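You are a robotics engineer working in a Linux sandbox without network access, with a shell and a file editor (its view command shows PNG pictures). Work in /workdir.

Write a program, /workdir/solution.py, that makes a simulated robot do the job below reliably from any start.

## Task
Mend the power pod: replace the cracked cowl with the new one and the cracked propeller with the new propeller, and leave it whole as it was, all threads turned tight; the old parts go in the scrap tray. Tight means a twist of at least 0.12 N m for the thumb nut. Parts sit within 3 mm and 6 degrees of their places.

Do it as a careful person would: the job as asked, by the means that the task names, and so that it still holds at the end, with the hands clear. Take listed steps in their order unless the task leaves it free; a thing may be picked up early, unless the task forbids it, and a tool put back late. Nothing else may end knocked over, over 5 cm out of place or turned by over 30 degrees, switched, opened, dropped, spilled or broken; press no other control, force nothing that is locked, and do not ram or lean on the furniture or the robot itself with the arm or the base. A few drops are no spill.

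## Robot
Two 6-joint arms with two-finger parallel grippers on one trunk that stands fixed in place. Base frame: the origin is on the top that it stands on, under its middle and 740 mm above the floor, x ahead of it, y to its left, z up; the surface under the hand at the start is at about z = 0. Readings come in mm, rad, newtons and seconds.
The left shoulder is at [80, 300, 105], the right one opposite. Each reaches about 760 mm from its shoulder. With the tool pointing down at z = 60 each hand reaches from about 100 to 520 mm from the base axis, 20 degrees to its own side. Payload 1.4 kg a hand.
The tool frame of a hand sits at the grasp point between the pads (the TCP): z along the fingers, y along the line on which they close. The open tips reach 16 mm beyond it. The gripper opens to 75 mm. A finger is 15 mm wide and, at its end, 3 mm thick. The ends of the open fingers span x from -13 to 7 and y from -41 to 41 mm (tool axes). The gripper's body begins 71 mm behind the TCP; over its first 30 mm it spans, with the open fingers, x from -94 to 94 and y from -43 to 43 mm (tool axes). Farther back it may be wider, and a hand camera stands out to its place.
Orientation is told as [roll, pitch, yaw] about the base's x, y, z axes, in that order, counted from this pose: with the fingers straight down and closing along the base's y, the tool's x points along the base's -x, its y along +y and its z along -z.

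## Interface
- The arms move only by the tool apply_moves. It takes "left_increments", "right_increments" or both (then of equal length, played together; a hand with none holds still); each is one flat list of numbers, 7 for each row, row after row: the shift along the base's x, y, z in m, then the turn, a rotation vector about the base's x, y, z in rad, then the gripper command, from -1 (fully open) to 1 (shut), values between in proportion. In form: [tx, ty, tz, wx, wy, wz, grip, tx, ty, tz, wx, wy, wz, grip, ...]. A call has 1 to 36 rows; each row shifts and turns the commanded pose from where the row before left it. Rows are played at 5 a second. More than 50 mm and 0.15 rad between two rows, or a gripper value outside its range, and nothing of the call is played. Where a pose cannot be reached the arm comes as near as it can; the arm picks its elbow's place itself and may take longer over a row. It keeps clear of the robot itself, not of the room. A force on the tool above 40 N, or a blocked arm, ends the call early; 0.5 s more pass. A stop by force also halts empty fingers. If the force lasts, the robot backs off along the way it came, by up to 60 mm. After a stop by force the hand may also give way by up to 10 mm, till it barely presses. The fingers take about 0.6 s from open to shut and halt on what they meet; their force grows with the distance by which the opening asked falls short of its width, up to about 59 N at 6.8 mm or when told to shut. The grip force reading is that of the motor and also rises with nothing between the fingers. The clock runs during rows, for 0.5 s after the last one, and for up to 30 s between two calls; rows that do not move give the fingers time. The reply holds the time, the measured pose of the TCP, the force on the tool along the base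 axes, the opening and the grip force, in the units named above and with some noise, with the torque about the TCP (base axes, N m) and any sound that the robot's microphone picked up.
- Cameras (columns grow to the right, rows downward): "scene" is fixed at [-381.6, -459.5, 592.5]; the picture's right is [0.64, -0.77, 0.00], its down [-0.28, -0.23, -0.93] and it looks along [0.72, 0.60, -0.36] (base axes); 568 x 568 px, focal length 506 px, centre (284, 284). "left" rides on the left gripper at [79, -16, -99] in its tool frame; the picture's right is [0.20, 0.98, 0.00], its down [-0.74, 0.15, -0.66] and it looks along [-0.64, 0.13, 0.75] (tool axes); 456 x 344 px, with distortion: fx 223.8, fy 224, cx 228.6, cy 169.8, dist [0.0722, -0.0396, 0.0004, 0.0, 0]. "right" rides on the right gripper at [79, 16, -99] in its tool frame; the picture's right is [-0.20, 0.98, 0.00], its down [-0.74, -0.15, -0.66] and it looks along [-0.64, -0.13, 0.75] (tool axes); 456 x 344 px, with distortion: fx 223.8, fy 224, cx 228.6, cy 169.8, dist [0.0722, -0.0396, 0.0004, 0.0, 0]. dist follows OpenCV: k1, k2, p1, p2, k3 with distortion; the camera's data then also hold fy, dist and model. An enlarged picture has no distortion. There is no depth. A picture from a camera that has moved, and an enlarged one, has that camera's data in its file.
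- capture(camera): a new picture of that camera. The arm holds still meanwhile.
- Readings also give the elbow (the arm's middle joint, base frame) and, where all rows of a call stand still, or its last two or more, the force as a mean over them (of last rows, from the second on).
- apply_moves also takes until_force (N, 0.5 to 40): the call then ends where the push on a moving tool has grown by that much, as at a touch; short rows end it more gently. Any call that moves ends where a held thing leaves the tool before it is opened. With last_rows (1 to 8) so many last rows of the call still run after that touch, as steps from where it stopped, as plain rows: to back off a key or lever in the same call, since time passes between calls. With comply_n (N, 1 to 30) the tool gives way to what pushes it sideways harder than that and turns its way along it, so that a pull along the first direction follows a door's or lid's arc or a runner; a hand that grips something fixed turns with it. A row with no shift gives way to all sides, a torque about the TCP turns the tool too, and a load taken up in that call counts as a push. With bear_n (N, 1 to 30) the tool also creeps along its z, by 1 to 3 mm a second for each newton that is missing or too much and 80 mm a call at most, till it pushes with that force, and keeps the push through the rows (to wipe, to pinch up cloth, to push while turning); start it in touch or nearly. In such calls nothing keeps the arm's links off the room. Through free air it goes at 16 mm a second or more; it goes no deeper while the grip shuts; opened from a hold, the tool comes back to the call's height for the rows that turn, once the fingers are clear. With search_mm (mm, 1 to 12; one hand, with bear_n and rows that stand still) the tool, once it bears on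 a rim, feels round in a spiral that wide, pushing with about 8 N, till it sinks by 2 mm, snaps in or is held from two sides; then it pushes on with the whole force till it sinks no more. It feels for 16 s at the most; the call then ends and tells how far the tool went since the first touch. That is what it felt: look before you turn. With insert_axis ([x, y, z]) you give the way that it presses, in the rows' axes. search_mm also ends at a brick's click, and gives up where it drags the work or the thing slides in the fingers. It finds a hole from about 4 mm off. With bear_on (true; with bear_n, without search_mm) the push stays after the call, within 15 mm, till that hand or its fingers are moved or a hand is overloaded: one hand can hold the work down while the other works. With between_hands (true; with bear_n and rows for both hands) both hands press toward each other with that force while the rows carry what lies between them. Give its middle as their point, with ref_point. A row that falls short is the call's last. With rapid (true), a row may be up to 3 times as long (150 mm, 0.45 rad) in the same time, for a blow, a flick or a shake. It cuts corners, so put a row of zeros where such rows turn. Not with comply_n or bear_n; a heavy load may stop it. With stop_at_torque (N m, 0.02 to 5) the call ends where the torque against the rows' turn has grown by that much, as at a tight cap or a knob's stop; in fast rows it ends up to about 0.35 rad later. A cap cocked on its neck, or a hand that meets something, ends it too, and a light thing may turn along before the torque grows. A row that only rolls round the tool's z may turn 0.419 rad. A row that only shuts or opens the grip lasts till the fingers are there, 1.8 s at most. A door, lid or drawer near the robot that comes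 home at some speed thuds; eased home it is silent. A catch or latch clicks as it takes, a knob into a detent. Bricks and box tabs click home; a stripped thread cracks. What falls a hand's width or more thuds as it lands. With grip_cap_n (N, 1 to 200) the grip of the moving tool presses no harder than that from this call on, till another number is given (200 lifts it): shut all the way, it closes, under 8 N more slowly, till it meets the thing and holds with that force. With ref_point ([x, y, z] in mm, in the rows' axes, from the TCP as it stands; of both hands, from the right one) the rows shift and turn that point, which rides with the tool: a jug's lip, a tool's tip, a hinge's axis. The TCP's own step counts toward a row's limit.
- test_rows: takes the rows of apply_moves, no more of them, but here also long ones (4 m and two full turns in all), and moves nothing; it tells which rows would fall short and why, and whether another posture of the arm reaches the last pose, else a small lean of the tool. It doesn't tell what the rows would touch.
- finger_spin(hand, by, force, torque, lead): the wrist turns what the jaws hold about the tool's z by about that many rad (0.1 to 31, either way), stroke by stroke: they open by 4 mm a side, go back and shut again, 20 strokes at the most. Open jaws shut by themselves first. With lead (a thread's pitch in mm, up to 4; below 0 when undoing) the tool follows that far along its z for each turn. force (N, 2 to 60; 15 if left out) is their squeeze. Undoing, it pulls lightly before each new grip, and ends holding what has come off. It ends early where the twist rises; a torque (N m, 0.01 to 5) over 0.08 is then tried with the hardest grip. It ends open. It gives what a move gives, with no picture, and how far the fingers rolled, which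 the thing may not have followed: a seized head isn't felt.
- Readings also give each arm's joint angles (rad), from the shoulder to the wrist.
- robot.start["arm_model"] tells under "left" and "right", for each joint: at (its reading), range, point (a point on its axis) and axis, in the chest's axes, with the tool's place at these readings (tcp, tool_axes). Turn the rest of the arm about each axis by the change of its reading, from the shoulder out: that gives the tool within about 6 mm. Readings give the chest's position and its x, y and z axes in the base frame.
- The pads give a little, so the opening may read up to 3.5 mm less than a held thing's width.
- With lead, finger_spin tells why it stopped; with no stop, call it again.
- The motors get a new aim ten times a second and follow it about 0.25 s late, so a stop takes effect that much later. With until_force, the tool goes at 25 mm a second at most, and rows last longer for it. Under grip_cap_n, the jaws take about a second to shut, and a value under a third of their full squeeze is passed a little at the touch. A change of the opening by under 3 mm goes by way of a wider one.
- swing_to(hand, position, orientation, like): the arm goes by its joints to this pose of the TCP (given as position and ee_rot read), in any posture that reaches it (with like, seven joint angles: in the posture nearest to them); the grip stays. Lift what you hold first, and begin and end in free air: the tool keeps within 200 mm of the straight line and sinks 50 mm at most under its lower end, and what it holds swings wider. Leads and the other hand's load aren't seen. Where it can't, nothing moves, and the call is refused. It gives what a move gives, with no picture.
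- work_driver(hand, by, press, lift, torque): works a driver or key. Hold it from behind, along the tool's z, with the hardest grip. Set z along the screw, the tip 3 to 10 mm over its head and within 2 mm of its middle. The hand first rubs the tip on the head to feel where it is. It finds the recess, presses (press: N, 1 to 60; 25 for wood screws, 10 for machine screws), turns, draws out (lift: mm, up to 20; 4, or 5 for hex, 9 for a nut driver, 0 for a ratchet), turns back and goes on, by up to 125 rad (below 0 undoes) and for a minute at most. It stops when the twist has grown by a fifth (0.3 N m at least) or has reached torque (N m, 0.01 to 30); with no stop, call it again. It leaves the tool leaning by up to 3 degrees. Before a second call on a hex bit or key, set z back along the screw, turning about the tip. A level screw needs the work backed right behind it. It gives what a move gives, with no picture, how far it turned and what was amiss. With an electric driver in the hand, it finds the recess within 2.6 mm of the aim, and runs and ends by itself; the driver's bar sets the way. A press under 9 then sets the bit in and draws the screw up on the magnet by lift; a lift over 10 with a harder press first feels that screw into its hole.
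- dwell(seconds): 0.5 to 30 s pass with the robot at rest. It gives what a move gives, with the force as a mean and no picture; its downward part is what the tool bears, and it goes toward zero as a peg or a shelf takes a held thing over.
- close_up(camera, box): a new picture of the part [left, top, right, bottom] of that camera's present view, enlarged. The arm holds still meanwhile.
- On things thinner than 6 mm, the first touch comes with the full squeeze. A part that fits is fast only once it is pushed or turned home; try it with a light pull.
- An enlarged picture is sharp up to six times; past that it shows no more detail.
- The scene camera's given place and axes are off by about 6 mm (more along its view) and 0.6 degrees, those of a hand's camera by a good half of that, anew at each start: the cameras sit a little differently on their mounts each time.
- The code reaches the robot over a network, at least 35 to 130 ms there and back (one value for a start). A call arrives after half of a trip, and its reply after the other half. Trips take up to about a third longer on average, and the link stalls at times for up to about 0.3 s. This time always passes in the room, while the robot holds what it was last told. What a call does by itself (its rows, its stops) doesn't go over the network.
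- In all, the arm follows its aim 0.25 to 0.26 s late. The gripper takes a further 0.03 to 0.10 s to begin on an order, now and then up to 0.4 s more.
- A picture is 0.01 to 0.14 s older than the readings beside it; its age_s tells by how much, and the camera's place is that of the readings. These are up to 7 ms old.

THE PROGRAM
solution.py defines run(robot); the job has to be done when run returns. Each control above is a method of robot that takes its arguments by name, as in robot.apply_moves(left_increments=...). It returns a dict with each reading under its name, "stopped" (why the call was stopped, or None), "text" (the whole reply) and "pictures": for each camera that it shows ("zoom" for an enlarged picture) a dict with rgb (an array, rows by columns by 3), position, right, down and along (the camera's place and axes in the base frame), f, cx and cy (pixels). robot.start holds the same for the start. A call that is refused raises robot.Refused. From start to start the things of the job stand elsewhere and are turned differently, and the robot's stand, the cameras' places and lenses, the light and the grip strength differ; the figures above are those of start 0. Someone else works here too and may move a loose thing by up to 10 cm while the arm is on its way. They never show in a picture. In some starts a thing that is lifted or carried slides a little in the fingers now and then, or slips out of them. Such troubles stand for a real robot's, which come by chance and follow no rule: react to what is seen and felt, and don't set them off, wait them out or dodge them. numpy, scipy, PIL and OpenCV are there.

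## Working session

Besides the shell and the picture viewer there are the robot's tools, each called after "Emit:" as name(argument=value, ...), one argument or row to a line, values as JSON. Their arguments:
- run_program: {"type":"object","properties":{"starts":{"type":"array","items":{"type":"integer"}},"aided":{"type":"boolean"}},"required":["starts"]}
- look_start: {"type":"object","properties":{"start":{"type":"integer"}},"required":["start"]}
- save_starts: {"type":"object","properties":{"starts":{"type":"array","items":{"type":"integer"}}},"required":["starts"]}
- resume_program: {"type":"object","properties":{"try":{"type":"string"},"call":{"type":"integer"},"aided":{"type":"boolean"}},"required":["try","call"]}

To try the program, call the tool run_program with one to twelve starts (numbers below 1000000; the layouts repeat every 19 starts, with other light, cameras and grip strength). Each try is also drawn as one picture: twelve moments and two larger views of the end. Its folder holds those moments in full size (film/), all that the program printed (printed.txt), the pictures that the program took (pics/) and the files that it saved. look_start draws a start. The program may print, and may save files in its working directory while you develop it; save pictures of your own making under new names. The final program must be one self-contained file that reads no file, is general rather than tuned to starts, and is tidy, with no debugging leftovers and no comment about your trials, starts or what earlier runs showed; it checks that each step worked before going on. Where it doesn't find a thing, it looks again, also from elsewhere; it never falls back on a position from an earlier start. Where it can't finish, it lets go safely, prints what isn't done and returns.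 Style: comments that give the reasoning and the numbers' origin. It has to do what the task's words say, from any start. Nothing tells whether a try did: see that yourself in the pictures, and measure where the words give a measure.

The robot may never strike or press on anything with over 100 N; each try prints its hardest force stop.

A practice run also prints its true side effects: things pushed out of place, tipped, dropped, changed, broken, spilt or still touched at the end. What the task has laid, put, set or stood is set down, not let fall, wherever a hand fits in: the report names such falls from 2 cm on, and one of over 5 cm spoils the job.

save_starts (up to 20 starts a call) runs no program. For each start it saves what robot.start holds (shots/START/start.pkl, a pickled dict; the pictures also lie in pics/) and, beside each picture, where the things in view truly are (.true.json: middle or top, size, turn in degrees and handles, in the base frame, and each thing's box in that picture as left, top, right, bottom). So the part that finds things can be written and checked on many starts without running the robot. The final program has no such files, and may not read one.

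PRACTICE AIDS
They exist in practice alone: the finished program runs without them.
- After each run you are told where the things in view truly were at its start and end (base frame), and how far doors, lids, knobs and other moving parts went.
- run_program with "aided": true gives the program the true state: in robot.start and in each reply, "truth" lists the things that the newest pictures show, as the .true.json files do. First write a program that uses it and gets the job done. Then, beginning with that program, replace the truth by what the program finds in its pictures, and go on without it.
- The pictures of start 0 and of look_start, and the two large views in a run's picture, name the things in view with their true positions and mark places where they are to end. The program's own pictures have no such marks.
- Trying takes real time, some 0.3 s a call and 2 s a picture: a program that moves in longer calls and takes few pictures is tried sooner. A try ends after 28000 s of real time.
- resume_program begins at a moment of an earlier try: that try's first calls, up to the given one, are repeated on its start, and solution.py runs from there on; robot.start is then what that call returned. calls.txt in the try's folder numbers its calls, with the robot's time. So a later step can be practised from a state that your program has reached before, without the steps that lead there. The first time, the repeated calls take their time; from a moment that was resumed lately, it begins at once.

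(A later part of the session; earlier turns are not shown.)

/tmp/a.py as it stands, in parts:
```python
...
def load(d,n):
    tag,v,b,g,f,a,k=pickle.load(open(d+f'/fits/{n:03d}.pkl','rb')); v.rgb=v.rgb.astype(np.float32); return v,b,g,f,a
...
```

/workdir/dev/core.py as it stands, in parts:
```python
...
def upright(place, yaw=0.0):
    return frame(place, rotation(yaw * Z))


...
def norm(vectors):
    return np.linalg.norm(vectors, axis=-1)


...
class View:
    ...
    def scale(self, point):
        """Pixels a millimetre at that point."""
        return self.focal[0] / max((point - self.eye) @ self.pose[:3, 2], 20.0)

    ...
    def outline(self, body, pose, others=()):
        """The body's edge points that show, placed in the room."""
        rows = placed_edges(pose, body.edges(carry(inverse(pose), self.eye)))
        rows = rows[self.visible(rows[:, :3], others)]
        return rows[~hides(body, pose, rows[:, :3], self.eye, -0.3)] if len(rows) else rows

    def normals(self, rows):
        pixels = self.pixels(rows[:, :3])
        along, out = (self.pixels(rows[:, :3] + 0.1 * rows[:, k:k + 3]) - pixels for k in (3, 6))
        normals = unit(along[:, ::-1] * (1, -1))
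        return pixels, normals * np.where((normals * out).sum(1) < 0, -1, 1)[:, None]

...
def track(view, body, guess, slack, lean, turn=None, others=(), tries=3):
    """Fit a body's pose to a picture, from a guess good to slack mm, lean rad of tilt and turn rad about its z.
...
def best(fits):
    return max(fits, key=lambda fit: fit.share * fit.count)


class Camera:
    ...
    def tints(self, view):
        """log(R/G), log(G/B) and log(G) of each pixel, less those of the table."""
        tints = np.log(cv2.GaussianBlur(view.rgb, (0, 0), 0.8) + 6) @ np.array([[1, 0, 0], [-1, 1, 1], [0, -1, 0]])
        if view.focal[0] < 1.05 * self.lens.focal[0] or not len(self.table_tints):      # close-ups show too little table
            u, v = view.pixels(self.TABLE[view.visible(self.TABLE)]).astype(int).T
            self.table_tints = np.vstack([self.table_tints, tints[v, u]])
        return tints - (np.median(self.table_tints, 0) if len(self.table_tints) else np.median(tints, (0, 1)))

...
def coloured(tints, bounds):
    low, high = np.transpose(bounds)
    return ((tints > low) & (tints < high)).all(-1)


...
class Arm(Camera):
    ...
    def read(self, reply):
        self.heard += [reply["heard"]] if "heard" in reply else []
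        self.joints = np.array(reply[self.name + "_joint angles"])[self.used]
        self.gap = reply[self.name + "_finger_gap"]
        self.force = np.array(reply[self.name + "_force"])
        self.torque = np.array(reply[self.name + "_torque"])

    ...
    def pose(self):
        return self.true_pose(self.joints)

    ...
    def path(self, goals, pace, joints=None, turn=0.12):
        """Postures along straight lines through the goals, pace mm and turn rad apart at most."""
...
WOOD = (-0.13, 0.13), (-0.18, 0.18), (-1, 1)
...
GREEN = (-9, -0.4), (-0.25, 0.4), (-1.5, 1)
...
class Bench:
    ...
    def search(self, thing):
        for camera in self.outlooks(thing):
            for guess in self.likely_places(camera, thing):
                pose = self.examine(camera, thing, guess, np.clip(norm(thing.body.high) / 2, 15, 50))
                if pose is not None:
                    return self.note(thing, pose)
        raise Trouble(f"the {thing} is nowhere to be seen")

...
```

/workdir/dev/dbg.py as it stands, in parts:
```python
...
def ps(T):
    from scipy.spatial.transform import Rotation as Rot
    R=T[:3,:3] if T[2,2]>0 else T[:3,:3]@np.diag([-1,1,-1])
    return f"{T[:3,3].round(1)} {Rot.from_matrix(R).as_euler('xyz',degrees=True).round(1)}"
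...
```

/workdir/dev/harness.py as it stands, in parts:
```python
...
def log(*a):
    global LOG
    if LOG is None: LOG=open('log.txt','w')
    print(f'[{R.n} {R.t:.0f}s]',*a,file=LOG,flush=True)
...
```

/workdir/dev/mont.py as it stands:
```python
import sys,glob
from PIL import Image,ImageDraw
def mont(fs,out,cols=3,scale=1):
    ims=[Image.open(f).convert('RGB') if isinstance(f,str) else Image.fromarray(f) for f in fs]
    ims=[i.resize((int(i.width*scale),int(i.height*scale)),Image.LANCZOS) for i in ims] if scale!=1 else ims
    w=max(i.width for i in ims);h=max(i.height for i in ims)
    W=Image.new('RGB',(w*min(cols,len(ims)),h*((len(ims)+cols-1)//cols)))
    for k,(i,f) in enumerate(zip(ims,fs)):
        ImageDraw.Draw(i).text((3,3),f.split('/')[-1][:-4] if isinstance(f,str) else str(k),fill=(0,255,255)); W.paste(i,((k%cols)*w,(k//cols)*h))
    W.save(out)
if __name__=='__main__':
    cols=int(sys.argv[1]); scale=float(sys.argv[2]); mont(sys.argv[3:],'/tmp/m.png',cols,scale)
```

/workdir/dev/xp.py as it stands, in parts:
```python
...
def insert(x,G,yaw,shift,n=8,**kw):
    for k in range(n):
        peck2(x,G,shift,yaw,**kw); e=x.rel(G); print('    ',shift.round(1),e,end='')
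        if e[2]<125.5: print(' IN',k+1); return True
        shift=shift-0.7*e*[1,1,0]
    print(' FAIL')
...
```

```bash
cd /workdir; ls runs | tail -20; grep -n "force" runs/037_*/log.txt | grep -v " F " | head; grep -n "TROUBLE\|INJECTED\|STOPPED" runs/037_*/log.txt | cut -c1-200 | head -120
```

```text
035_start305
035_start306
035_start307
035_start308
035_start309
035_start310
035_start311
035_start312
036_start1011
036_start15
036_start306
036_start310
037_start0
037_start1
037_start11
037_start2
037_start3
037_start5
037_start7
037_start8
runs/037_start11/log.txt:272:[200 312s] TROUBLE the right hand was stopped (stopped in row 19 (right hand): the force on the tool passed its limit at 40 N (the readings are from after the stop); the commanded pose is now the measured one)
runs/037_start0/log.txt:116:[102 193s] INJECTED DROP thumb nut
runs/037_start0/log.txt:119:[104 195s] TROUBLE the left hand was stopped (the held thing left the tool)
runs/037_start0/log.txt:133:[114 212s] TROUBLE the left hand was stopped (stopped in row 18 (left hand): the held thing left the tool; the commanded pose is now the measured one)
runs/037_start0/log.txt:203:[178 344s] INJECTED DROP washer
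runs/037_start0/log.txt:206:[180 346s] TROUBLE the left hand was stopped (the held thing left the tool)
runs/037_start0/log.txt:266:[222 398s] INJECTED DROP backplate
runs/037_start0/log.txt:269:[224 400s] TROUBLE the left hand was stopped (the held thing left the tool)
runs/037_start0/log.txt:416:[328 513s] TROUBLE the right hand does not reach [268. 177. 190.]
runs/037_start0/log.txt:574:[430 585s] TROUBLE the backplate is nowhere to be seen
runs/037_start0/log.txt:727:[530 654s] TROUBLE the backplate is nowhere to be seen
runs/037_start0/log.txt:876:[628 722s] TROUBLE the backplate is nowhere to be seen
runs/037_start0/log.txt:1019:[723 789s] TROUBLE the backplate is nowhere to be seen
runs/037_start0/log.txt:1020:[723 789s] TROUBLE the backplate could not be got on the pod
runs/037_start0/log.txt:1021:[723 789s] STOPPED the backplate could not be got on the pod
runs/037_start1/log.txt:184:[148 240s] INJECTED DROP backplate
runs/037_start1/log.txt:187:[150 243s] TROUBLE the left hand was stopped (the held thing left the tool)
runs/037_start1/log.txt:219:[171 271s] INJECTED DROP cracked cowl
runs/037_start1/log.txt:222:[173 274s] TROUBLE the left hand was stopped (the held thing left the tool)
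runs/037_start1/log.txt:270:[209 327s] INJECTED DROP new cowl
runs/037_start1/log.txt:273:[211 330s] TROUBLE the left hand was stopped (the held thing left the tool)
runs/037_start1/log.txt:324:[252 375s] TROUBLE the right hand does not reach [263. 172. 190.]
runs/037_start1/log.txt:392:[303 432s] TROUBLE the new cowl is nowhere to be seen
runs/037_start1/log.txt:459:[354 484s] TROUBLE the new cowl is nowhere to be seen
runs/037_start1/log.txt:526:[405 537s] TROUBLE the new cowl is nowhere to be seen
runs/037_start1/log.txt:527:[405 537s] TROUBLE the new cowl could not be got on the pod
runs/037_start1/log.txt:528:[405 537s] STOPPED the new cowl could not be got on the pod
runs/037_start11/log.txt:123:[104 182s] INJECTED DROP washer
runs/037_start11/log.txt:126:[106 184s] TROUBLE the left hand was stopped (the held thing left the tool)
runs/037_start11/log.txt:164:[135 224s] INJECTED DROP cracked propeller
runs/037_start11/log.txt:167:[137 227s] TROUBLE the right hand was stopped (the held thing left the tool)
runs/037_start11/log.txt:272:[200 312s] TROUBLE the right hand was stopped (stopped in row 19 (right hand): the force on the tool passed its limit at 40 N (the readings are from after the stop); the c
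runs/037_start11/log.txt:336:[237 354s] TROUBLE the right hand has no way to get the cracked propeller in the scrap tray
runs/037_start11/log.txt:340:[238 360s] TROUBLE the right hand has no way to get the cracked propeller in the scrap tray
runs/037_start11/log.txt:344:[239 360s] TROUBLE the right hand has no way to get the cracked propeller in the scrap tray
runs/037_start11/log.txt:346:[239 360s] TROUBLE the cracked propeller could not be got in the scrap tray
runs/037_start11/log.txt:460:[339 519s] INJECTED DROP new propeller
runs/037_start11/log.txt:463:[341 521s] TROUBLE the left hand was stopped (the held thing left the tool)
runs/037_start11/log.txt:703:[576 862s] INJECTED DROP cone
runs/037_start11/log.txt:706:[578 864s] TROUBLE the left hand was stopped (the held thing left the tool)
runs/037_start2/log.txt:106:[92 161s] INJECTED DROP thumb nut
runs/037_start2/log.txt:109:[94 164s] TROUBLE the left hand was stopped (the held thing left the tool)
runs/037_start2/log.txt:139:[113 180s] INJECTED DROP washer
runs/037_start2/log.txt:142:[115 182s] TROUBLE the left hand was stopped (the held thing left the tool)
runs/037_start2/log.txt:202:[155 234s] INJECTED DROP backplate
runs/037_start2/log.txt:205:[157 236s] TROUBLE the left hand was stopped (the held thing left the tool)
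runs/037_start2/log.txt:268:[204 316s] INJECTED DROP backplate
runs/037_start2/log.txt:271:[206 318s] TROUBLE the left hand was stopped (the held thing left the tool)
runs/037_start2/log.txt:335:[258 402s] INJECTED DROP washer
runs/037_start2/log.txt:338:[260 404s] TROUBLE the left hand was stopped (the held thing left the tool)
runs/037_start3/log.txt:163:[135 218s] INJECTED DROP backplate
runs/037_start3/log.txt:166:[137 221s] TROUBLE the left hand was stopped (the held thing left the tool)
runs/037_start3/log.txt:201:[159 246s] INJECTED DROP cracked cowl
runs/037_start3/log.txt:204:[161 248s] TROUBLE the left hand was stopped (the held thing left the tool)
runs/037_start3/log.txt:252:[197 299s] INJECTED DROP new cowl
runs/037_start3/log.txt:255:[199 302s] TROUBLE the left hand was stopped (the held thing left the tool)
runs/037_start3/log.txt:315:[246 382s] INJECTED DROP new propeller
runs/037_start3/log.txt:318:[248 384s] TROUBLE the left hand was stopped (the held thing left the tool)
runs/037_start3/log.txt:516:[383 575s] TROUBLE the new propeller is nowhere to be seen
runs/037_start3/log.txt:609:[447 668s] TROUBLE the new propeller is nowhere to be seen
runs/037_start3/log.txt:702:[511 760s] TROUBLE the new propeller is nowhere to be seen
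runs/037_start3/log.txt:799:[574 855s] TROUBLE the fingers came down on the new propeller
runs/037_start3/log.txt:800:[574 855s] TROUBLE the new propeller could not be got on the pod
runs/037_start3/log.txt:801:[574 855s] STOPPED the new propeller could not be got on the pod
runs/037_start5/log.txt:92:[79 141s] INJECTED DROP thumb nut
runs/037_start5/log.txt:95:[81 143s] TROUBLE the left hand was stopped (the held thing left the tool)
runs/037_start5/log.txt:125:[101 160s] INJECTED DROP washer
runs/037_start5/log.txt:128:[103 163s] TROUBLE the left hand was stopped (the held thing left the tool)
runs/037_start5/log.txt:204:[161 239s] INJECTED DROP backplate
runs/037_start5/log.txt:207:[163 241s] TROUBLE the left hand was stopped (the held thing left the tool)
runs/037_start5/log.txt:289:[229 336s] INJECTED DROP backplate
runs/037_start5/log.txt:292:[231 337s] TROUBLE the left hand was stopped (the held thing left the tool)
runs/037_start5/log.txt:352:[282 422s] TROUBLE the fingers did not close on the washer
runs/037_start5/log.txt:363:[289 437s] TROUBLE the fingers did not close on the washer
runs/037_start5/log.txt:376:[298 453s] INJECTED DROP washer
runs/037_start5/log.txt:379:[300 455s] TROUBLE the right hand was stopped (the held thing left the tool)
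runs/037_start5/log.txt:426:[333 494s] TROUBLE the left hand has no way to get the thumb nut on the pod
runs/037_start5/log.txt:430:[334 495s] TROUBLE the left hand has no way to get the thumb nut on the pod
runs/037_start5/log.txt:434:[335 496s] TROUBLE the left hand has no way to get the thumb nut on the pod
runs/037_start5/log.txt:438:[336 497s] TROUBLE the left hand has no way to get the thumb nut on the pod
runs/037_start5/log.txt:442:[337 498s] TROUBLE the left hand has no way to get the thumb nut on the pod
runs/037_start5/log.txt:444:[337 498s] TROUBLE the thumb nut could not be got on the pod
runs/037_start5/log.txt:445:[337 498s] STOPPED the thumb nut could not be got on the pod
runs/037_start7/log.txt:58:[45 57s] INJECTED DROP cone
runs/037_start7/log.txt:61:[47 59s] TROUBLE the left hand was stopped (the held thing left the tool)
runs/037_start7/log.txt:171:[142 228s] INJECTED DROP cracked propeller
runs/037_start7/log.txt:174:[144 230s] TROUBLE the left hand was stopped (the held thing left the tool)
runs/037_start7/log.txt:235:[190 306s] INJECTED DROP cracked cowl
runs/037_start7/log.txt:238:[192 308s] TROUBLE the left hand was stopped (the held thing left the tool)
runs/037_start7/log.txt:320:[256 416s] INJECTED DROP new propeller
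runs/037_start7/log.txt:323:[258 418s] TROUBLE the left hand was stopped (the held thing left the tool)
runs/037_start7/log.txt:331:[263 424s] TROUBLE the left hand has no way to get the new propeller on the pod
runs/037_start7/log.txt:335:[264 426s] TROUBLE the left hand has no way to get the new propeller on the pod
runs/037_start7/log.txt:339:[265 427s] TROUBLE the left hand has no way to get the new propeller on the pod
runs/037_start7/log.txt:343:[266 428s] TROUBLE the left hand has no way to get the new propeller on the pod
runs/037_start7/log.txt:345:[266 428s] TROUBLE the new propeller could not be got on the pod
runs/037_start7/log.txt:346:[266 428s] STOPPED the new propeller could not be got on the pod
runs/037_start8/log.txt:115:[97 166s] INJECTED DROP thumb nut
runs/037_start8/log.txt:118:[99 168s] TROUBLE the left hand was stopped (the held thing left the tool)
runs/037_start8/log.txt:280:[204 247s] TROUBLE the thumb nut is nowhere to be seen
runs/037_start8/log.txt:292:[213 260s] INJECTED DROP washer
runs/037_start8/log.txt:295:[215 262s] TROUBLE the left hand was stopped (the held thing left the tool)
runs/037_start8/log.txt:364:[269 337s] INJECTED DROP backplate
runs/037_start8/log.txt:367:[271 340s] TROUBLE the left hand was stopped (the held thing left the tool)
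runs/037_start8/log.txt:433:[321 421s] INJECTED DROP backplate
runs/037_start8/log.txt:436:[323 423s] TROUBLE the left hand was stopped (the held thing left the tool)
runs/037_start8/log.txt:501:[376 508s] INJECTED DROP washer
runs/037_start8/log.txt:504:[378 509s] TROUBLE the left hand was stopped (the held thing left the tool)
runs/037_start8/log.txt:546:[410 544s] TROUBLE the left hand has no way to get the thumb nut on the pod
runs/037_start8/log.txt:550:[411 546s] TROUBLE the left hand has no way to get the thumb nut on the pod
runs/037_start8/log.txt:554:[412 547s] TROUBLE the left hand has no way to get the thumb nut on the pod
runs/037_start8/log.txt:558:[413 548s] TROUBLE the left hand has no way to get the thumb nut on the pod
runs/037_start8/log.txt:562:[414 549s] TROUBLE the left hand has no way to get the thumb nut on the pod
runs/037_start8/log.txt:564:[414 549s] TROUBLE the thumb nut could not be got on the pod
runs/037_start8/log.txt:565:[414 549s] STOPPED the thumb nut could not be got on the pod
```

View /workdir/start0/pics/000_scene.png

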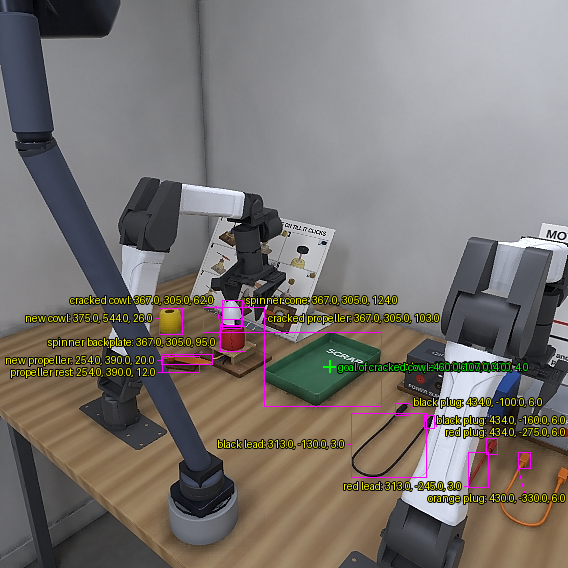

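```bash
cd /workdir; sed -n 160,273p runs/037_start11/log.txt | grep -v " mv " | cut -c1-210 | tail -70
```

```text
[154 240s]   fit 42 ex right cracked propeller 0.40/58 [ 391.  -468.1   -2.4] [ 0.1 -0.1 93. ] d [  6.5 -52.8  -2.4]
[154 240s]    -> None TRUE [414.0, -267.0] z[4.0, 13.0] yaw -176.0 tilt 0
[155 240s]   fit 43 ex right cracked propeller 0.49/85 [ 502.4 -530.6  -78.8] [  0.   -0.  177.2] d [ 28.7   1.6 -78.8]
[155 240s]    -> None TRUE [414.0, -267.0] z[4.0, 13.0] yaw -176.0 tilt 0
[157 247s]   likely right cracked propeller [array([ 419., -260.]), array([ 553., -342.]), array([ 522., -449.]), array([ 504., -534.])]
[158 247s]   fit 44 ex right cracked propeller 0.45/96 [ 425.8 -320.6  -99.4] [ -0.2   0.1 -88.4] d [  6.9 -60.4 -99.4]
[158 247s]    -> None TRUE [414.0, -267.0] z[4.0, 13.0] yaw -176.0 tilt 0
[159 247s]   fit 45 ex right cracked propeller 0.50/105 [ 567.5 -313.6  -81.3] [ 0.2 -0.  88.6] d [ 14.3  28.7 -81.3]
[159 247s]    -> None TRUE [414.0, -267.0] z[4.0, 13.0] yaw -176.0 tilt 0
[160 247s]   fit 46 ex right cracked propeller 0.49/83 [ 514.  -486.2  -50.7] [  0.   -0.  169.6] d [ -7.8 -37.5 -50.7]
[160 247s]    -> None TRUE [414.0, -267.0] z[4.0, 13.0] yaw -176.0 tilt 0
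[161 247s]   fit 47 ex right cracked propeller 0.55/90 [ 509.8 -504.7  -52.9] [  -0.2    0.1 -170.1] d [  5.8  29.5 -52.9]
[161 247s]    -> None TRUE [414.0, -267.0] z[4.0, 13.0] yaw -176.0 tilt 0
[163 253s]   likely right cracked propeller [array([ 410., -270.]), array([ 494., -207.]), array([ 525., -532.]), array([420., 219.])]
[164 253s]   fit 48 ex right cracked propeller 0.42/65 [ 453.4 -248.    28. ] [  0.1  -0.  161.2] d [43.4 21.5 28. ]
[164 253s]    -> None TRUE [414.0, -267.0] z[4.0, 13.0] yaw -176.0 tilt 0
[165 253s]   fit 49 ex right cracked propeller 0.42/70 [ 507.2 -224.9  -10.1] [  0.1  -0.1 139.8] d [ 12.8 -17.5 -10.1]
[165 253s]    -> None TRUE [414.0, -267.0] z[4.0, 13.0] yaw -176.0 tilt 0
[166 253s]   fit 50 ex right cracked propeller 0.51/84 [ 522.2 -505.   -46.9] [  -0.1    0.  -168.6] d [ -3.3  27.3 -46.9]
[166 253s]    -> None TRUE [414.0, -267.0] z[4.0, 13.0] yaw -176.0 tilt 0
[167 253s]   fit 51 ex right cracked propeller 0.43/53 [475.4 195.9  27. ] [ 0.1  0.1 -9.7] d [ 55.4 -22.9  27. ]
[167 253s]    -> None TRUE [414.0, -267.0] z[4.0, 13.0] yaw -176.0 tilt 0
[169 260s]   likely right cracked propeller [array([ 539., -362.]), array([ 480., -506.]), array([ 332., -706.]), array([ 347., -770.])]
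[170 260s]   fit 52 ex right cracked propeller 0.44/76 [ 572.2 -353.9   -1.3] [   0.     0.  -177.4] d [33.   7.8 -1.3]
[170 260s]    -> None TRUE [414.0, -267.0] z[4.0, 13.0] yaw -176.0 tilt 0
[171 260s]   fit 53 ex right cracked propeller 0.40/84 [ 457.  -545.3    3.6] [ 0.   0.  43.3] d [-22.9 -38.9   3.6]
[171 260s]    -> None TRUE [414.0, -267.0] z[4.0, 13.0] yaw -176.0 tilt 0
[172 260s]   fit 54 ex right cracked propeller 0.41/72 [ 381.5 -716.7   -7.9] [ 0.1  0.  92.3] d [ 50.  -10.6  -7.9]
[172 260s]    -> None TRUE [414.0, -267.0] z[4.0, 13.0] yaw -176.0 tilt 0
[173 260s]   fit 55 ex right cracked propeller 0.53/90 [ 391.8 -776.6  -13.5] [-0.1 -0.1 99.7] d [ 45.2  -7.1 -13.5]
[173 260s]    -> None TRUE [414.0, -267.0] z[4.0, 13.0] yaw -176.0 tilt 0
[175 266s]   likely right cracked propeller [array([ 449., -272.]), array([ 374., -356.]), array([ 349., -416.]), array([ 557., -364.])]
[176 266s]   fit 56 ex right cracked propeller 0.40/68 [ 495.2 -300.3  -39. ] [  0.1  -0.1 168.8] d [ 45.8 -28.5 -39. ]
[176 266s]    -> None TRUE [414.0, -267.0] z[4.0, 13.0] yaw -176.0 tilt 0
[177 266s]   fit 57 ex right cracked propeller 0.41/73 [ 441.8 -346.9    9.1] [   0.    -0.  -177.5] d [67.4  8.6  9.1]
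[177 266s]    -> None TRUE [414.0, -267.0] z[4.0, 13.0] yaw -176.0 tilt 0
[178 266s]   fit 58 ex right cracked propeller 0.35/75 [ 394.3 -419.   -44.2] [ -0.1   0.  -96.6] d [ 45.6  -2.8 -44.2]
[178 266s]    -> None TRUE [414.0, -267.0] z[4.0, 13.0] yaw -176.0 tilt 0
[179 266s]   fit 59 ex right cracked propeller 0.33/56 [ 536.8 -340.6  -33.9] [  -0.    -0.  -114.6] d [-20.1  23.2 -33.9]
[179 266s]    -> None TRUE [414.0, -267.0] z[4.0, 13.0] yaw -176.0 tilt 0
[181 276s]   likely right cracked propeller [array([ 495., -237.]), array([329., 147.]), array([552., 302.])]
[182 276s]   fit 60 ex right cracked propeller 0.36/59 [ 511.2 -231.3  -18.9] [ -0.   -0.  161.1] d [ 16.2   5.5 -18.9]
[182 276s]    -> None TRUE [414.0, -267.0] z[4.0, 13.0] yaw -176.0 tilt 0
[183 276s]   fit 61 ex right cracked propeller 0.26/24 [364.  126.2   6.2] [ -0.    0.  118.8] d [ 34.5 -21.2   6.2]
[183 276s]    -> None TRUE [414.0, -267.0] z[4.0, 13.0] yaw -176.0 tilt 0
[184 276s]   fit 62 ex right cracked propeller 0.47/72 [553.6 306.6 -26.6] [-0.2 -0.   0.3] d [  1.8   4.7 -26.6]
[184 276s]    -> None TRUE [414.0, -267.0] z[4.0, 13.0] yaw -176.0 tilt 0
[186 282s]   likely right cracked propeller [array([ 495., -233.]), array([599., -67.]), array([348., 146.]), array([286., 246.])]
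[187 282s]   fit 63 ex right cracked propeller 0.41/66 [ 533.8 -238.4  -36.6] [  0.   -0.1 163.5] d [ 39.2  -5.2 -36.6]
[187 282s]    -> None TRUE [414.0, -267.0] z[4.0, 13.0] yaw -176.0 tilt 0
[188 282s]   fit 64 ex right cracked propeller 0.35/48 [611.7 -77.5  53.5] [-0.1 -0.1 89.9] d [ 12.7 -10.1  53.5]
[188 282s]    -> None TRUE [414.0, -267.0] z[4.0, 13.0] yaw -176.0 tilt 0
[189 282s]   fit 65 ex right cracked propeller 0.67/25 [362.2 137.9   6.7] [ 0.1  0.  93. ] d [14.3 -8.5  6.7]
[189 282s]    -> None TRUE [414.0, -267.0] z[4.0, 13.0] yaw -176.0 tilt 0
[190 282s]   fit 66 ex right cracked propeller 0.22/29 [256.5 235.2 -25.4] [ -0.1  -0.  106. ] d [-29.4 -11.1 -25.4]
[190 282s]    -> None TRUE [414.0, -267.0] z[4.0, 13.0] yaw -176.0 tilt 0
[192 291s]   likely right cracked propeller [array([ 335., -355.]), array([ 465., -490.]), array([ 191., -405.]), array([ 520., -517.])]
[193 291s]   fit 67 ex right cracked propeller 0.37/76 [ 398.9 -356.7  -34.1] [ -0.2   0.  -98.5] d [ 63.6  -1.7 -34.1]
[193 291s]    -> None TRUE [414.0, -267.0] z[4.0, 13.0] yaw -176.0 tilt 0
[194 291s]   fit 68 ex right cracked propeller 0.57/92 [ 477.8 -470.9  -17.7] [  0.1  -0.1 177.5] d [ 13.2  19.6 -17.7]
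[194 291s]    -> [ 455.3 -463.5    0. ] [ 0.   0.  -2.5] TRUE [414.0, -267.0] z[4.0, 13.0] yaw -176.0 tilt 0
[194 291s] PLAN cracked propeller in the scrap tray [ 455.3 -463.5   16.8] [ 0.   0.  87.5]
[196 300s]   fit 69 ex right cracked propeller 0.47/84 [ 453.6 -467.6   -9.4] [0.  0.1 1.9] d [-1.7 -4.1 -9.4]
[196 300s]    -> None TRUE [414.0, -267.0] z[4.0, 13.0] yaw -176.0 tilt 0
[198 306s]   likely right cracked propeller [array([ 377., -416.]), array([ 547., -353.]), array([ 478., -265.]), array([ 354., -709.])]
[199 306s]   fit 70 ex right cracked propeller 0.65/119 [ 464.9 -399.1   -8.6] [  0.   -0.1 177.8] d [88.3 16.9 -8.6]
[199 306s]    -> [ 458.3 -399.1    0. ] [  0.    0.  177.8] TRUE [414.0, -267.0] z[4.0, 13.0] yaw -176.0 tilt 0
[199 306s] PLAN cracked propeller in the scrap tray [ 458.3 -399.1   16.8] [  0.    0.  -92.2]
[200 312s] TROUBLE the right hand was stopped (stopped in row 19 (right hand): the force on the tool passed its limit at 40 N (the readings are from after the stop); the commanded pose is now the measured one)
[200 312s] RECOVER
```

```bash
cd /workdir; sed -n 325,420p runs/037_start0/log.txt | grep -v " mv " | cut -c1-200 | head -50
```

```text
[269 467s] PLAN backplate on the pod [189.2 135.4  17.7] [ -0.  -12.  -51.9]
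[271 472s]   fit 44 ex left backplate 0.06/6 [175.9 130.7  -3. ] [  0.   -0.  132.3] d [-14.6  -3.   -3. ]
[271 472s]    -> None TRUE [127.0, 121.0] z[0.0, 8.0] yaw -144.0 tilt 0
[273 475s]   likely left backplate [array([386., 148.]), array([412., 150.]), array([344., 310.]), array([ 33., -49.])]
[274 475s]   fit 45 ex left backplate 0.18/18 [387.7 137.4   7.6] [ -0.1   0.1 101.6] d [  1.3 -10.8   7.6]
[274 475s]    -> None TRUE [95.0, 113.0] z[0.0, 8.0] yaw -146.0 tilt 0
[275 475s]   fit 46 ex left backplate 0.21/14 [399.8 135.1  -0.6] [-0.1 -0.  69.2] d [-12.  -15.2  -0.6]
[275 475s]    -> None TRUE [95.0, 113.0] z[0.0, 8.0] yaw -146.0 tilt 0
[276 475s]   fit 47 ex left backplate 0.19/11 [339.1 312.5 -10.2] [ 0.  -0.  91.5] d [ -5.    2.7 -10.2]
[276 475s]    -> None TRUE [95.0, 113.0] z[0.0, 8.0] yaw -146.0 tilt 0
[277 475s]   fit 48 ex left backplate 0.32/12 [ 23.9 -40.4  -9. ] [-0.  -0.   8.7] d [-9.1  8.1 -9. ]
[277 475s]    -> None TRUE [95.0, 113.0] z[0.0, 8.0] yaw -146.0 tilt 0
[278 475s]   likely scene backplate [array([434., -96.]), array([ 430., -157.]), array([ 205., -251.]), array([ 594., -224.])]
[279 475s]   fit 49 ex scene backplate 0.16/16 [ 436.8 -109.9   -4.7] [ 0.1 -0.  92.4] d [  2.9 -13.5  -4.7]
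[279 475s]    -> None TRUE [95.0, 113.0] z[0.0, 8.0] yaw -146.0 tilt 0
[280 475s]   fit 50 ex scene backplate 0.26/28 [ 422.3 -157.3  -12.6] [  0.1   0.  100.1] d [ -7.3  -0.5 -12.6]
[280 475s]    -> None TRUE [95.0, 113.0] z[0.0, 8.0] yaw -146.0 tilt 0
[281 475s]   fit 51 ex scene backplate 0.17/18 [ 206.7 -230.3    5.2] [0.  0.  1.3] d [ 1.9 20.5  5.2]
[281 475s]    -> None TRUE [95.0, 113.0] z[0.0, 8.0] yaw -146.0 tilt 0
[282 475s]   fit 52 ex scene backplate 0.17/18 [ 597.4 -241.7   -2.4] [ 0.   0.1 99.3] d [  3.6 -18.   -2.4]
[282 475s]    -> None TRUE [95.0, 113.0] z[0.0, 8.0] yaw -146.0 tilt 0
[284 478s]   likely left backplate [array([380., 150.]), array([340., 308.]), array([450., 147.]), array([501., 149.])]
[285 478s]   fit 53 ex left backplate 0.23/24 [368.4 163.9 -10.1] [ -0.1   0.1 107.4] d [-12.   14.  -10.1]
[285 478s]    -> None TRUE [95.0, 113.0] z[0.0, 8.0] yaw -146.0 tilt 0
[286 478s]   fit 54 ex left backplate 0.19/5 [347.3 314.5   6.3] [-0.   0.  91.1] d [7.1 6.6 6.3]
[286 478s]    -> None TRUE [95.0, 113.0] z[0.0, 8.0] yaw -146.0 tilt 0
[287 478s]   fit 55 ex left backplate 0.19/16 [458.9 147.4   6.5] [ 0.1 -0.  82.9] d [8.5 0.6 6.5]
[287 478s]    -> None TRUE [95.0, 113.0] z[0.0, 8.0] yaw -146.0 tilt 0
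[288 478s]   fit 56 ex left backplate 0.18/19 [508.3 136.9  12.4] [ 0.  -0.1 94.8] d [  7.2 -12.   12.4]
[288 478s]    -> None TRUE [95.0, 113.0] z[0.0, 8.0] yaw -146.0 tilt 0
[290 481s]   likely left backplate [array([47.,  1.]), array([386., 146.]), array([411., 148.]), array([462., 143.])]
[291 481s]   fit 57 ex left backplate 0.12/10 [33.2 -5.4  1.7] [ 0.1 -0.1 10.6] d [-14.2  -6.6   1.7]
[291 481s]    -> None TRUE [95.0, 113.0] z[0.0, 8.0] yaw -146.0 tilt 0
[292 481s]   fit 58 ex left backplate 0.21/18 [392.1 152.4  -1.8] [  0.1   0.1 100.7] d [ 6.3  5.9 -1.8]
[292 481s]    -> None TRUE [95.0, 113.0] z[0.0, 8.0] yaw -146.0 tilt 0
[293 481s]   fit 59 ex left backplate 0.23/16 [404.  151.8  -8.2] [-0.   0.1 72.1] d [-7.3  3.9 -8.2]
[293 481s]    -> None TRUE [95.0, 113.0] z[0.0, 8.0] yaw -146.0 tilt 0
[294 481s]   fit 60 ex left backplate 0.15/13 [450.5 151.4   1. ] [-0.1 -0.  90.8] d [-11.    8.2   1. ]
[294 481s]    -> None TRUE [95.0, 113.0] z[0.0, 8.0] yaw -146.0 tilt 0
[296 485s]   likely left backplate [array([380., 149.]), array([406., 151.]), array([335., 307.]), array([432., 147.])]
[297 485s]   fit 61 ex left backplate 0.21/22 [369.6 157.4 -14.7] [ -0.   -0.  102.6] d [-10.5   8.4 -14.7]
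[297 485s]    -> None TRUE [95.0, 113.0] z[0.0, 8.0] yaw -146.0 tilt 0
[298 485s]   fit 62 ex left backplate 0.25/19 [397.4 149.   -9.7] [ 0.  -0.  72.1] d [-8.8 -1.5 -9.7]
[298 485s]    -> None TRUE [95.0, 113.0] z[0.0, 8.0] yaw -146.0 tilt 0
[299 485s]   fit 63 ex left backplate 0.33/8 [347.3 289.8   7.2] [ 0.  -0.  90.8] d [ 12.  -17.4   7.2]
[299 485s]    -> None TRUE [95.0, 113.0] z[0.0, 8.0] yaw -146.0 tilt 0
[300 485s]   fit 64 ex left backplate 0.19/18 [445.3 163.3   7.5] [ 0.   0.  70.7] d [13.4 16.2  7.5]
[300 485s]    -> None TRUE [95.0, 113.0] z[0.0, 8.0] yaw -146.0 tilt 0
[302 488s]   likely left backplate [array([380., 148.]), array([406., 150.]), array([447., 144.]), array([498., 148.])]
[303 488s]   fit 65 ex left backplate 0.22/23 [378.7 156.5   4.7] [ 0.  -0.  98.3] d [-1.3  8.1  4.7]
```

```bash
cd /workdir/dev; cat > tintchk.py <<'E'
import sys,pickle,glob,re; sys.path.insert(0,'/workdir/dev')
import harness,core
from core import *
from collections import defaultdict
res=defaultdict(list)
for run in sorted(glob.glob('/workdir/runs/03[4-7]_start*')):
    sts=sorted(glob.glob(run+'/state*.pkl'),key=lambda f:int(re.findall(r'state(\d+)',f)[0]))
    if not sts: continue
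    job=pickle.load(open(sts[-1],'rb')); cams={c.name:c for c in [job.scene,*job.arms]}; th={t.name:t for t in job.things}
    L=open(run+'/log.txt').read().split('\n')
    for i,l in enumerate(L):
        m=re.search(r'fit (\d+) ex (\w+) (.*?) (\d\.\d\d)/(\d+)',l)
        if not m or m[3] not in th or float(m[4])<0.5 or int(m[5])<20: continue
        t=th[m[3]]
        if t is job.tray: continue
        tag,v,b,guess,f,a,k=pickle.load(open(f'{run}/fits/{int(m[1]):03d}.pkl','rb')); v.rgb=v.rgb.astype(np.float32)
        if f.pose[2,3]>70: continue
        tr=re.search(r'TRUE \[(.*?), (.*?)\]',L[i+1]); 
        if not tr: continue
        s=f.pose[:3,3]-v.eye; p=f.pose[:3,3]+s*(guess[2,3]-f.pose[2,3])/s[2]
        ok=min(norm(p[:2]-[float(tr[1]),float(tr[2])]),norm(f.pose[:2,3]-[float(tr[1]),float(tr[2])]))<30
        rows=v.outline(b,f.pose); rows=rows[np.isin(np.arange(len(rows)),np.arange(len(rows)))]
        px,n=v.normals(rows); sc=v.scale(f.pose[:3,3]); T=cams[m[2]].tints(v)
        def share(off,cols):
            u,w=(px+off*sc*n).astype(int).clip(0,v.size-1).T
            return np.any([coloured(T[w,u],c) for c in cols],0).mean()
        res[m[3],ok].append((share(-2.5,[t.tint]),share(4,[t.tint]),share(5,[WOOD,GREEN]),run[-13:],m[1],m[2]))
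for k in sorted(res):
    a=np.array([r[:3] for r in res[k]]); print(k,len(a),'in',np.percentile(a[:,0],[0,5,50,100]).round(2).tolist(),'out',np.percentile(a[:,1],[0,50,95,100]).round(2).tolist(),'ground',np.percentile(a[:,2],[0,5,50,100]).round(2).tolist())
    if not k[1]: print('    ',[(np.round(r[:3],2).tolist(),*r[3:]) for r in res[k]][:12])
E
python3 tintchk.py
```

```text
('backplate', np.True_) 52 in [0.29, 0.58, 0.66, 0.74] out [0.06, 0.24, 0.24, 0.3] ground [0.34, 0.74, 0.76, 0.77]
('cone', np.True_) 43 in [0.46, 0.7, 0.93, 1.0] out [0.0, 0.0, 0.12, 0.13] ground [0.71, 0.76, 0.97, 1.0]
('cracked cowl', np.True_) 29 in [0.5, 0.54, 0.66, 0.92] out [0.27, 0.28, 0.28, 0.29] ground [0.61, 0.64, 0.7, 0.71]
('cracked propeller', np.False_) 16 in [0.0, 0.0, 0.25, 0.7] out [0.0, 0.14, 0.32, 0.33] ground [0.33, 0.33, 0.5, 0.95]
     [([0.0, 0.0, 0.92], 's/037_start11', '41', 'right'), ([0.0, 0.01, 0.91], 's/037_start11', '45', 'right'), ([0.32, 0.15, 0.41], 's/037_start11', '47', 'right'), ([0.41, 0.15, 0.48], 's/037_start11', '50', 'right'), ([0.18, 0.16, 0.7], 's/037_start11', '55', 'right'), ([0.03, 0.04, 0.48], 's/037_start11', '65', 'right'), ([0.25, 0.18, 0.33], 's/037_start11', '68', 'right'), ([0.55, 0.31, 0.51], 's/037_start11', '70', 'right'), ([0.25, 0.28, 0.34], 's/037_start11', '73', 'right'), ([0.21, 0.02, 0.95], 's/037_start11', '74', 'right'), ([0.46, 0.09, 0.51], 's/037_start11', '75', 'right'), ([0.18, 0.16, 0.62], 's/037_start11', '86', 'right')]
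('cracked propeller', np.True_) 23 in [0.7, 0.75, 0.8, 0.84] out [0.14, 0.23, 0.26, 0.26] ground [0.7, 0.71, 0.75, 0.79]
('new cowl', np.True_) 52 in [0.13, 0.61, 0.96, 1.0] out [0.0, 0.29, 0.31, 0.34] ground [0.29, 0.49, 0.7, 1.0]
('new propeller', np.True_) 64 in [0.17, 0.25, 0.87, 1.0] out [0.02, 0.21, 0.3, 0.47] ground [0.3, 0.35, 0.61, 0.81]
('thumb nut', np.True_) 41 in [0.8, 1.0, 1.0, 1.0] out [0.25, 0.33, 0.34, 0.35] ground [0.47, 0.62, 0.7, 0.76]
('washer', np.False_) 1 in [0.0, 0.0, 0.0, 0.0] out [0.02, 0.02, 0.02, 0.02] ground [0.59, 0.59, 0.59, 0.59]
     [([0.0, 0.02, 0.59], 'ns/037_start0', '28', 'scene')]
('washer', np.True_) 51 in [0.55, 0.58, 0.7, 0.77] out [0.23, 0.23, 0.24, 0.26] ground [0.59, 0.71, 0.77, 0.87]
```

```bash
cd /workdir/dev; sed -i 's/res\[m\[3\],ok\].append((share(-2.5,\[t.tint\]),share(4,\[t.tint\]),share(5,\[WOOD,GREEN\])/res[m[3],m[2]=="scene",bool(ok)].append((share(-2.5,[t.tint]),f.share,f.count/; s/if not k\[1\]/if not k[2]/; s/\[0,50,95,100\]/[0,5,50,100]/; s/\[:12\]/[:20]/' tintchk.py; python3 tintchk.py
```

```text
('backplate', False, True) 52 in [0.29, 0.58, 0.66, 0.74] out [0.86, 0.88, 0.95, 1.0] ground [28.0, 87.32, 96.41, 103.0]
('cone', False, True) 43 in [0.46, 0.7, 0.93, 1.0] out [0.86, 0.88, 0.94, 1.0] ground [52.0, 54.75, 65.0, 80.0]
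('cracked cowl', False, True) 29 in [0.5, 0.54, 0.66, 0.92] out [0.76, 0.81, 0.9, 0.99] ground [108.31, 114.43, 128.19, 137.02]
('cracked propeller', False, False) 16 in [0.0, 0.0, 0.25, 0.7] out [0.5, 0.5, 0.53, 0.67] ground [24.65, 69.31, 89.17, 118.52]
     [([0.0, 0.51, 88.03], 's/037_start11', '41', 'right'), ([0.0, 0.5, 105.04], 's/037_start11', '45', 'right'), ([0.32, 0.55, 90.05], 's/037_start11', '47', 'right'), ([0.41, 0.51, 84.2], 's/037_start11', '50', 'right'), ([0.18, 0.53, 90.17], 's/037_start11', '55', 'right'), ([0.03, 0.67, 24.65], 's/037_start11', '65', 'right'), ([0.25, 0.57, 92.42], 's/037_start11', '68', 'right'), ([0.55, 0.65, 118.52], 's/037_start11', '70', 'right'), ([0.25, 0.52, 89.54], 's/037_start11', '73', 'right'), ([0.21, 0.5, 86.72], 's/037_start11', '74', 'right'), ([0.46, 0.54, 88.0], 's/037_start11', '75', 'right'), ([0.18, 0.5, 84.56], 's/037_start11', '86', 'right'), ([0.7, 0.5, 91.33], 's/037_start11', '89', 'right'), ([0.46, 0.53, 88.8], 's/037_start11', '91', 'right'), ([0.44, 0.53, 87.47], 's/037_start11', '93', 'right'), ([0.22, 0.6, 96.34], 's/037_start11', '94', 'right')]
('cracked propeller', False, True) 23 in [0.7, 0.75, 0.8, 0.84] out [0.88, 0.88, 0.91, 0.94] ground [141.35, 144.99, 165.95, 173.9]
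('new cowl', False, True) 31 in [0.85, 0.91, 0.96, 1.0] out [0.69, 0.71, 0.87, 1.0] ground [24.93, 97.88, 121.04, 133.72]
('new cowl', True, True) 21 in [0.13, 0.51, 0.98, 1.0] out [0.6, 0.7, 0.89, 0.97] ground [44.62, 87.14, 127.04, 140.55]
('new propeller', False, True) 46 in [0.17, 0.24, 0.86, 1.0] out [0.5, 0.51, 0.82, 0.96] ground [21.0, 29.14, 149.76, 184.83]
('new propeller', True, True) 18 in [0.35, 0.36, 0.87, 0.93] out [0.51, 0.53, 0.74, 0.88] ground [104.6, 108.89, 135.64, 170.27]
('thumb nut', False, True) 39 in [1.0, 1.0, 1.0, 1.0] out [0.65, 0.69, 0.76, 0.85] ground [67.25, 71.99, 78.92, 88.78]
('thumb nut', True, True) 2 in [0.8, 0.81, 0.9, 1.0] out [0.64, 0.65, 0.73, 0.83] ground [68.0, 68.98, 77.79, 87.58]
('washer', False, True) 46 in [0.56, 0.6, 0.7, 0.77] out [0.77, 0.82, 0.9, 0.97] ground [80.0, 85.08, 94.0, 100.47]
('washer', True, False) 1 in [0.0, 0.0, 0.0, 0.0] out [0.64, 0.64, 0.64, 0.64] ground [21.0, 21.0, 21.0, 21.0]
     [([0.0, 0.64, 21.0], 'ns/037_start0', '28', 'scene')]
('washer', True, True) 5 in [0.55, 0.56, 0.59, 0.68] out [0.64, 0.67, 0.94, 0.94] ground [57.0, 61.8, 99.13, 99.49]
```

```bash
cd /workdir/dev; cat > /tmp/t.py <<'E'
import sys,pickle,glob,re; sys.path.insert(0,'/workdir/dev')
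import harness,core
from core import *
from dbg import ps
run='/workdir/runs/037_start11'
for n in (44,48,56):
    tag,v,b,guess,f,a,k=pickle.load(open(f'{run}/fits/{n:03d}.pkl','rb')); v.rgb=v.rgb.astype(np.float32)
    for slack in (10,15,25,35,50):
        ff=best(core.track(v,b,guess@upright((0,0,0),t),slack,*a[1:],**k) for t in np.arange(24)*np.pi/24)
        print(n,slack,round(ff.share,2),round(ff.count),ps(ff.pose))
E
python3 /tmp/t.py; python3 mont.py 3 1 /workdir/runs/037_start11/fits/{044,048,056}.jpg
```

```text
44 10 0.95 198 [ 419.1 -270.     1.3] [  0.    0.  -85.9]
44 15 0.95 198 [ 418.9 -270.     1.5] [ -0.    0.  -85.9]
44 25 0.96 200 [ 418.9 -270.     1.6] [ 0.   0.  94.1]
44 35 0.69 144 [ 423.2 -270.3  -12.4] [ -0.    0.  -85.5]
44 50 0.46 98 [ 425.  -320.5  -98.4] [ -0.2   0.1 -88.5]
48 10 0.99 205 [ 417.8 -269.4    4.4] [ -0.2   0.  -85.9]
48 15 0.98 203 [ 419.  -269.4    3.4] [ -0.1   0.  -85.9]
48 25 0.98 203 [ 419.9 -269.4    2.5] [ -0.    0.  -85.8]
48 35 0.61 116 [ 423.7 -269.2   -1. ] [ -0.1   0.  -64. ]
48 50 0.45 75 [ 456.1 -246.9   24.6] [ -0.   0. -50.]
56 10 0.25 36 [ 454.5 -274.     4.3] [  -0.     0.  -172.9]
56 15 0.29 39 [ 460.7 -273.8    6.9] [  0.1  -0.1 168.8]
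56 25 0.87 81 [ 420.  -268.8   -5.7] [  0.1  -0.2 -86.2]
56 35 0.88 81 [ 419.5 -269.1   -4.9] [  0.2  -0.2 -86.2]
56 50 0.4 67 [ 494.9 -300.4  -38.6] [  0.1  -0.1 168.8]
```

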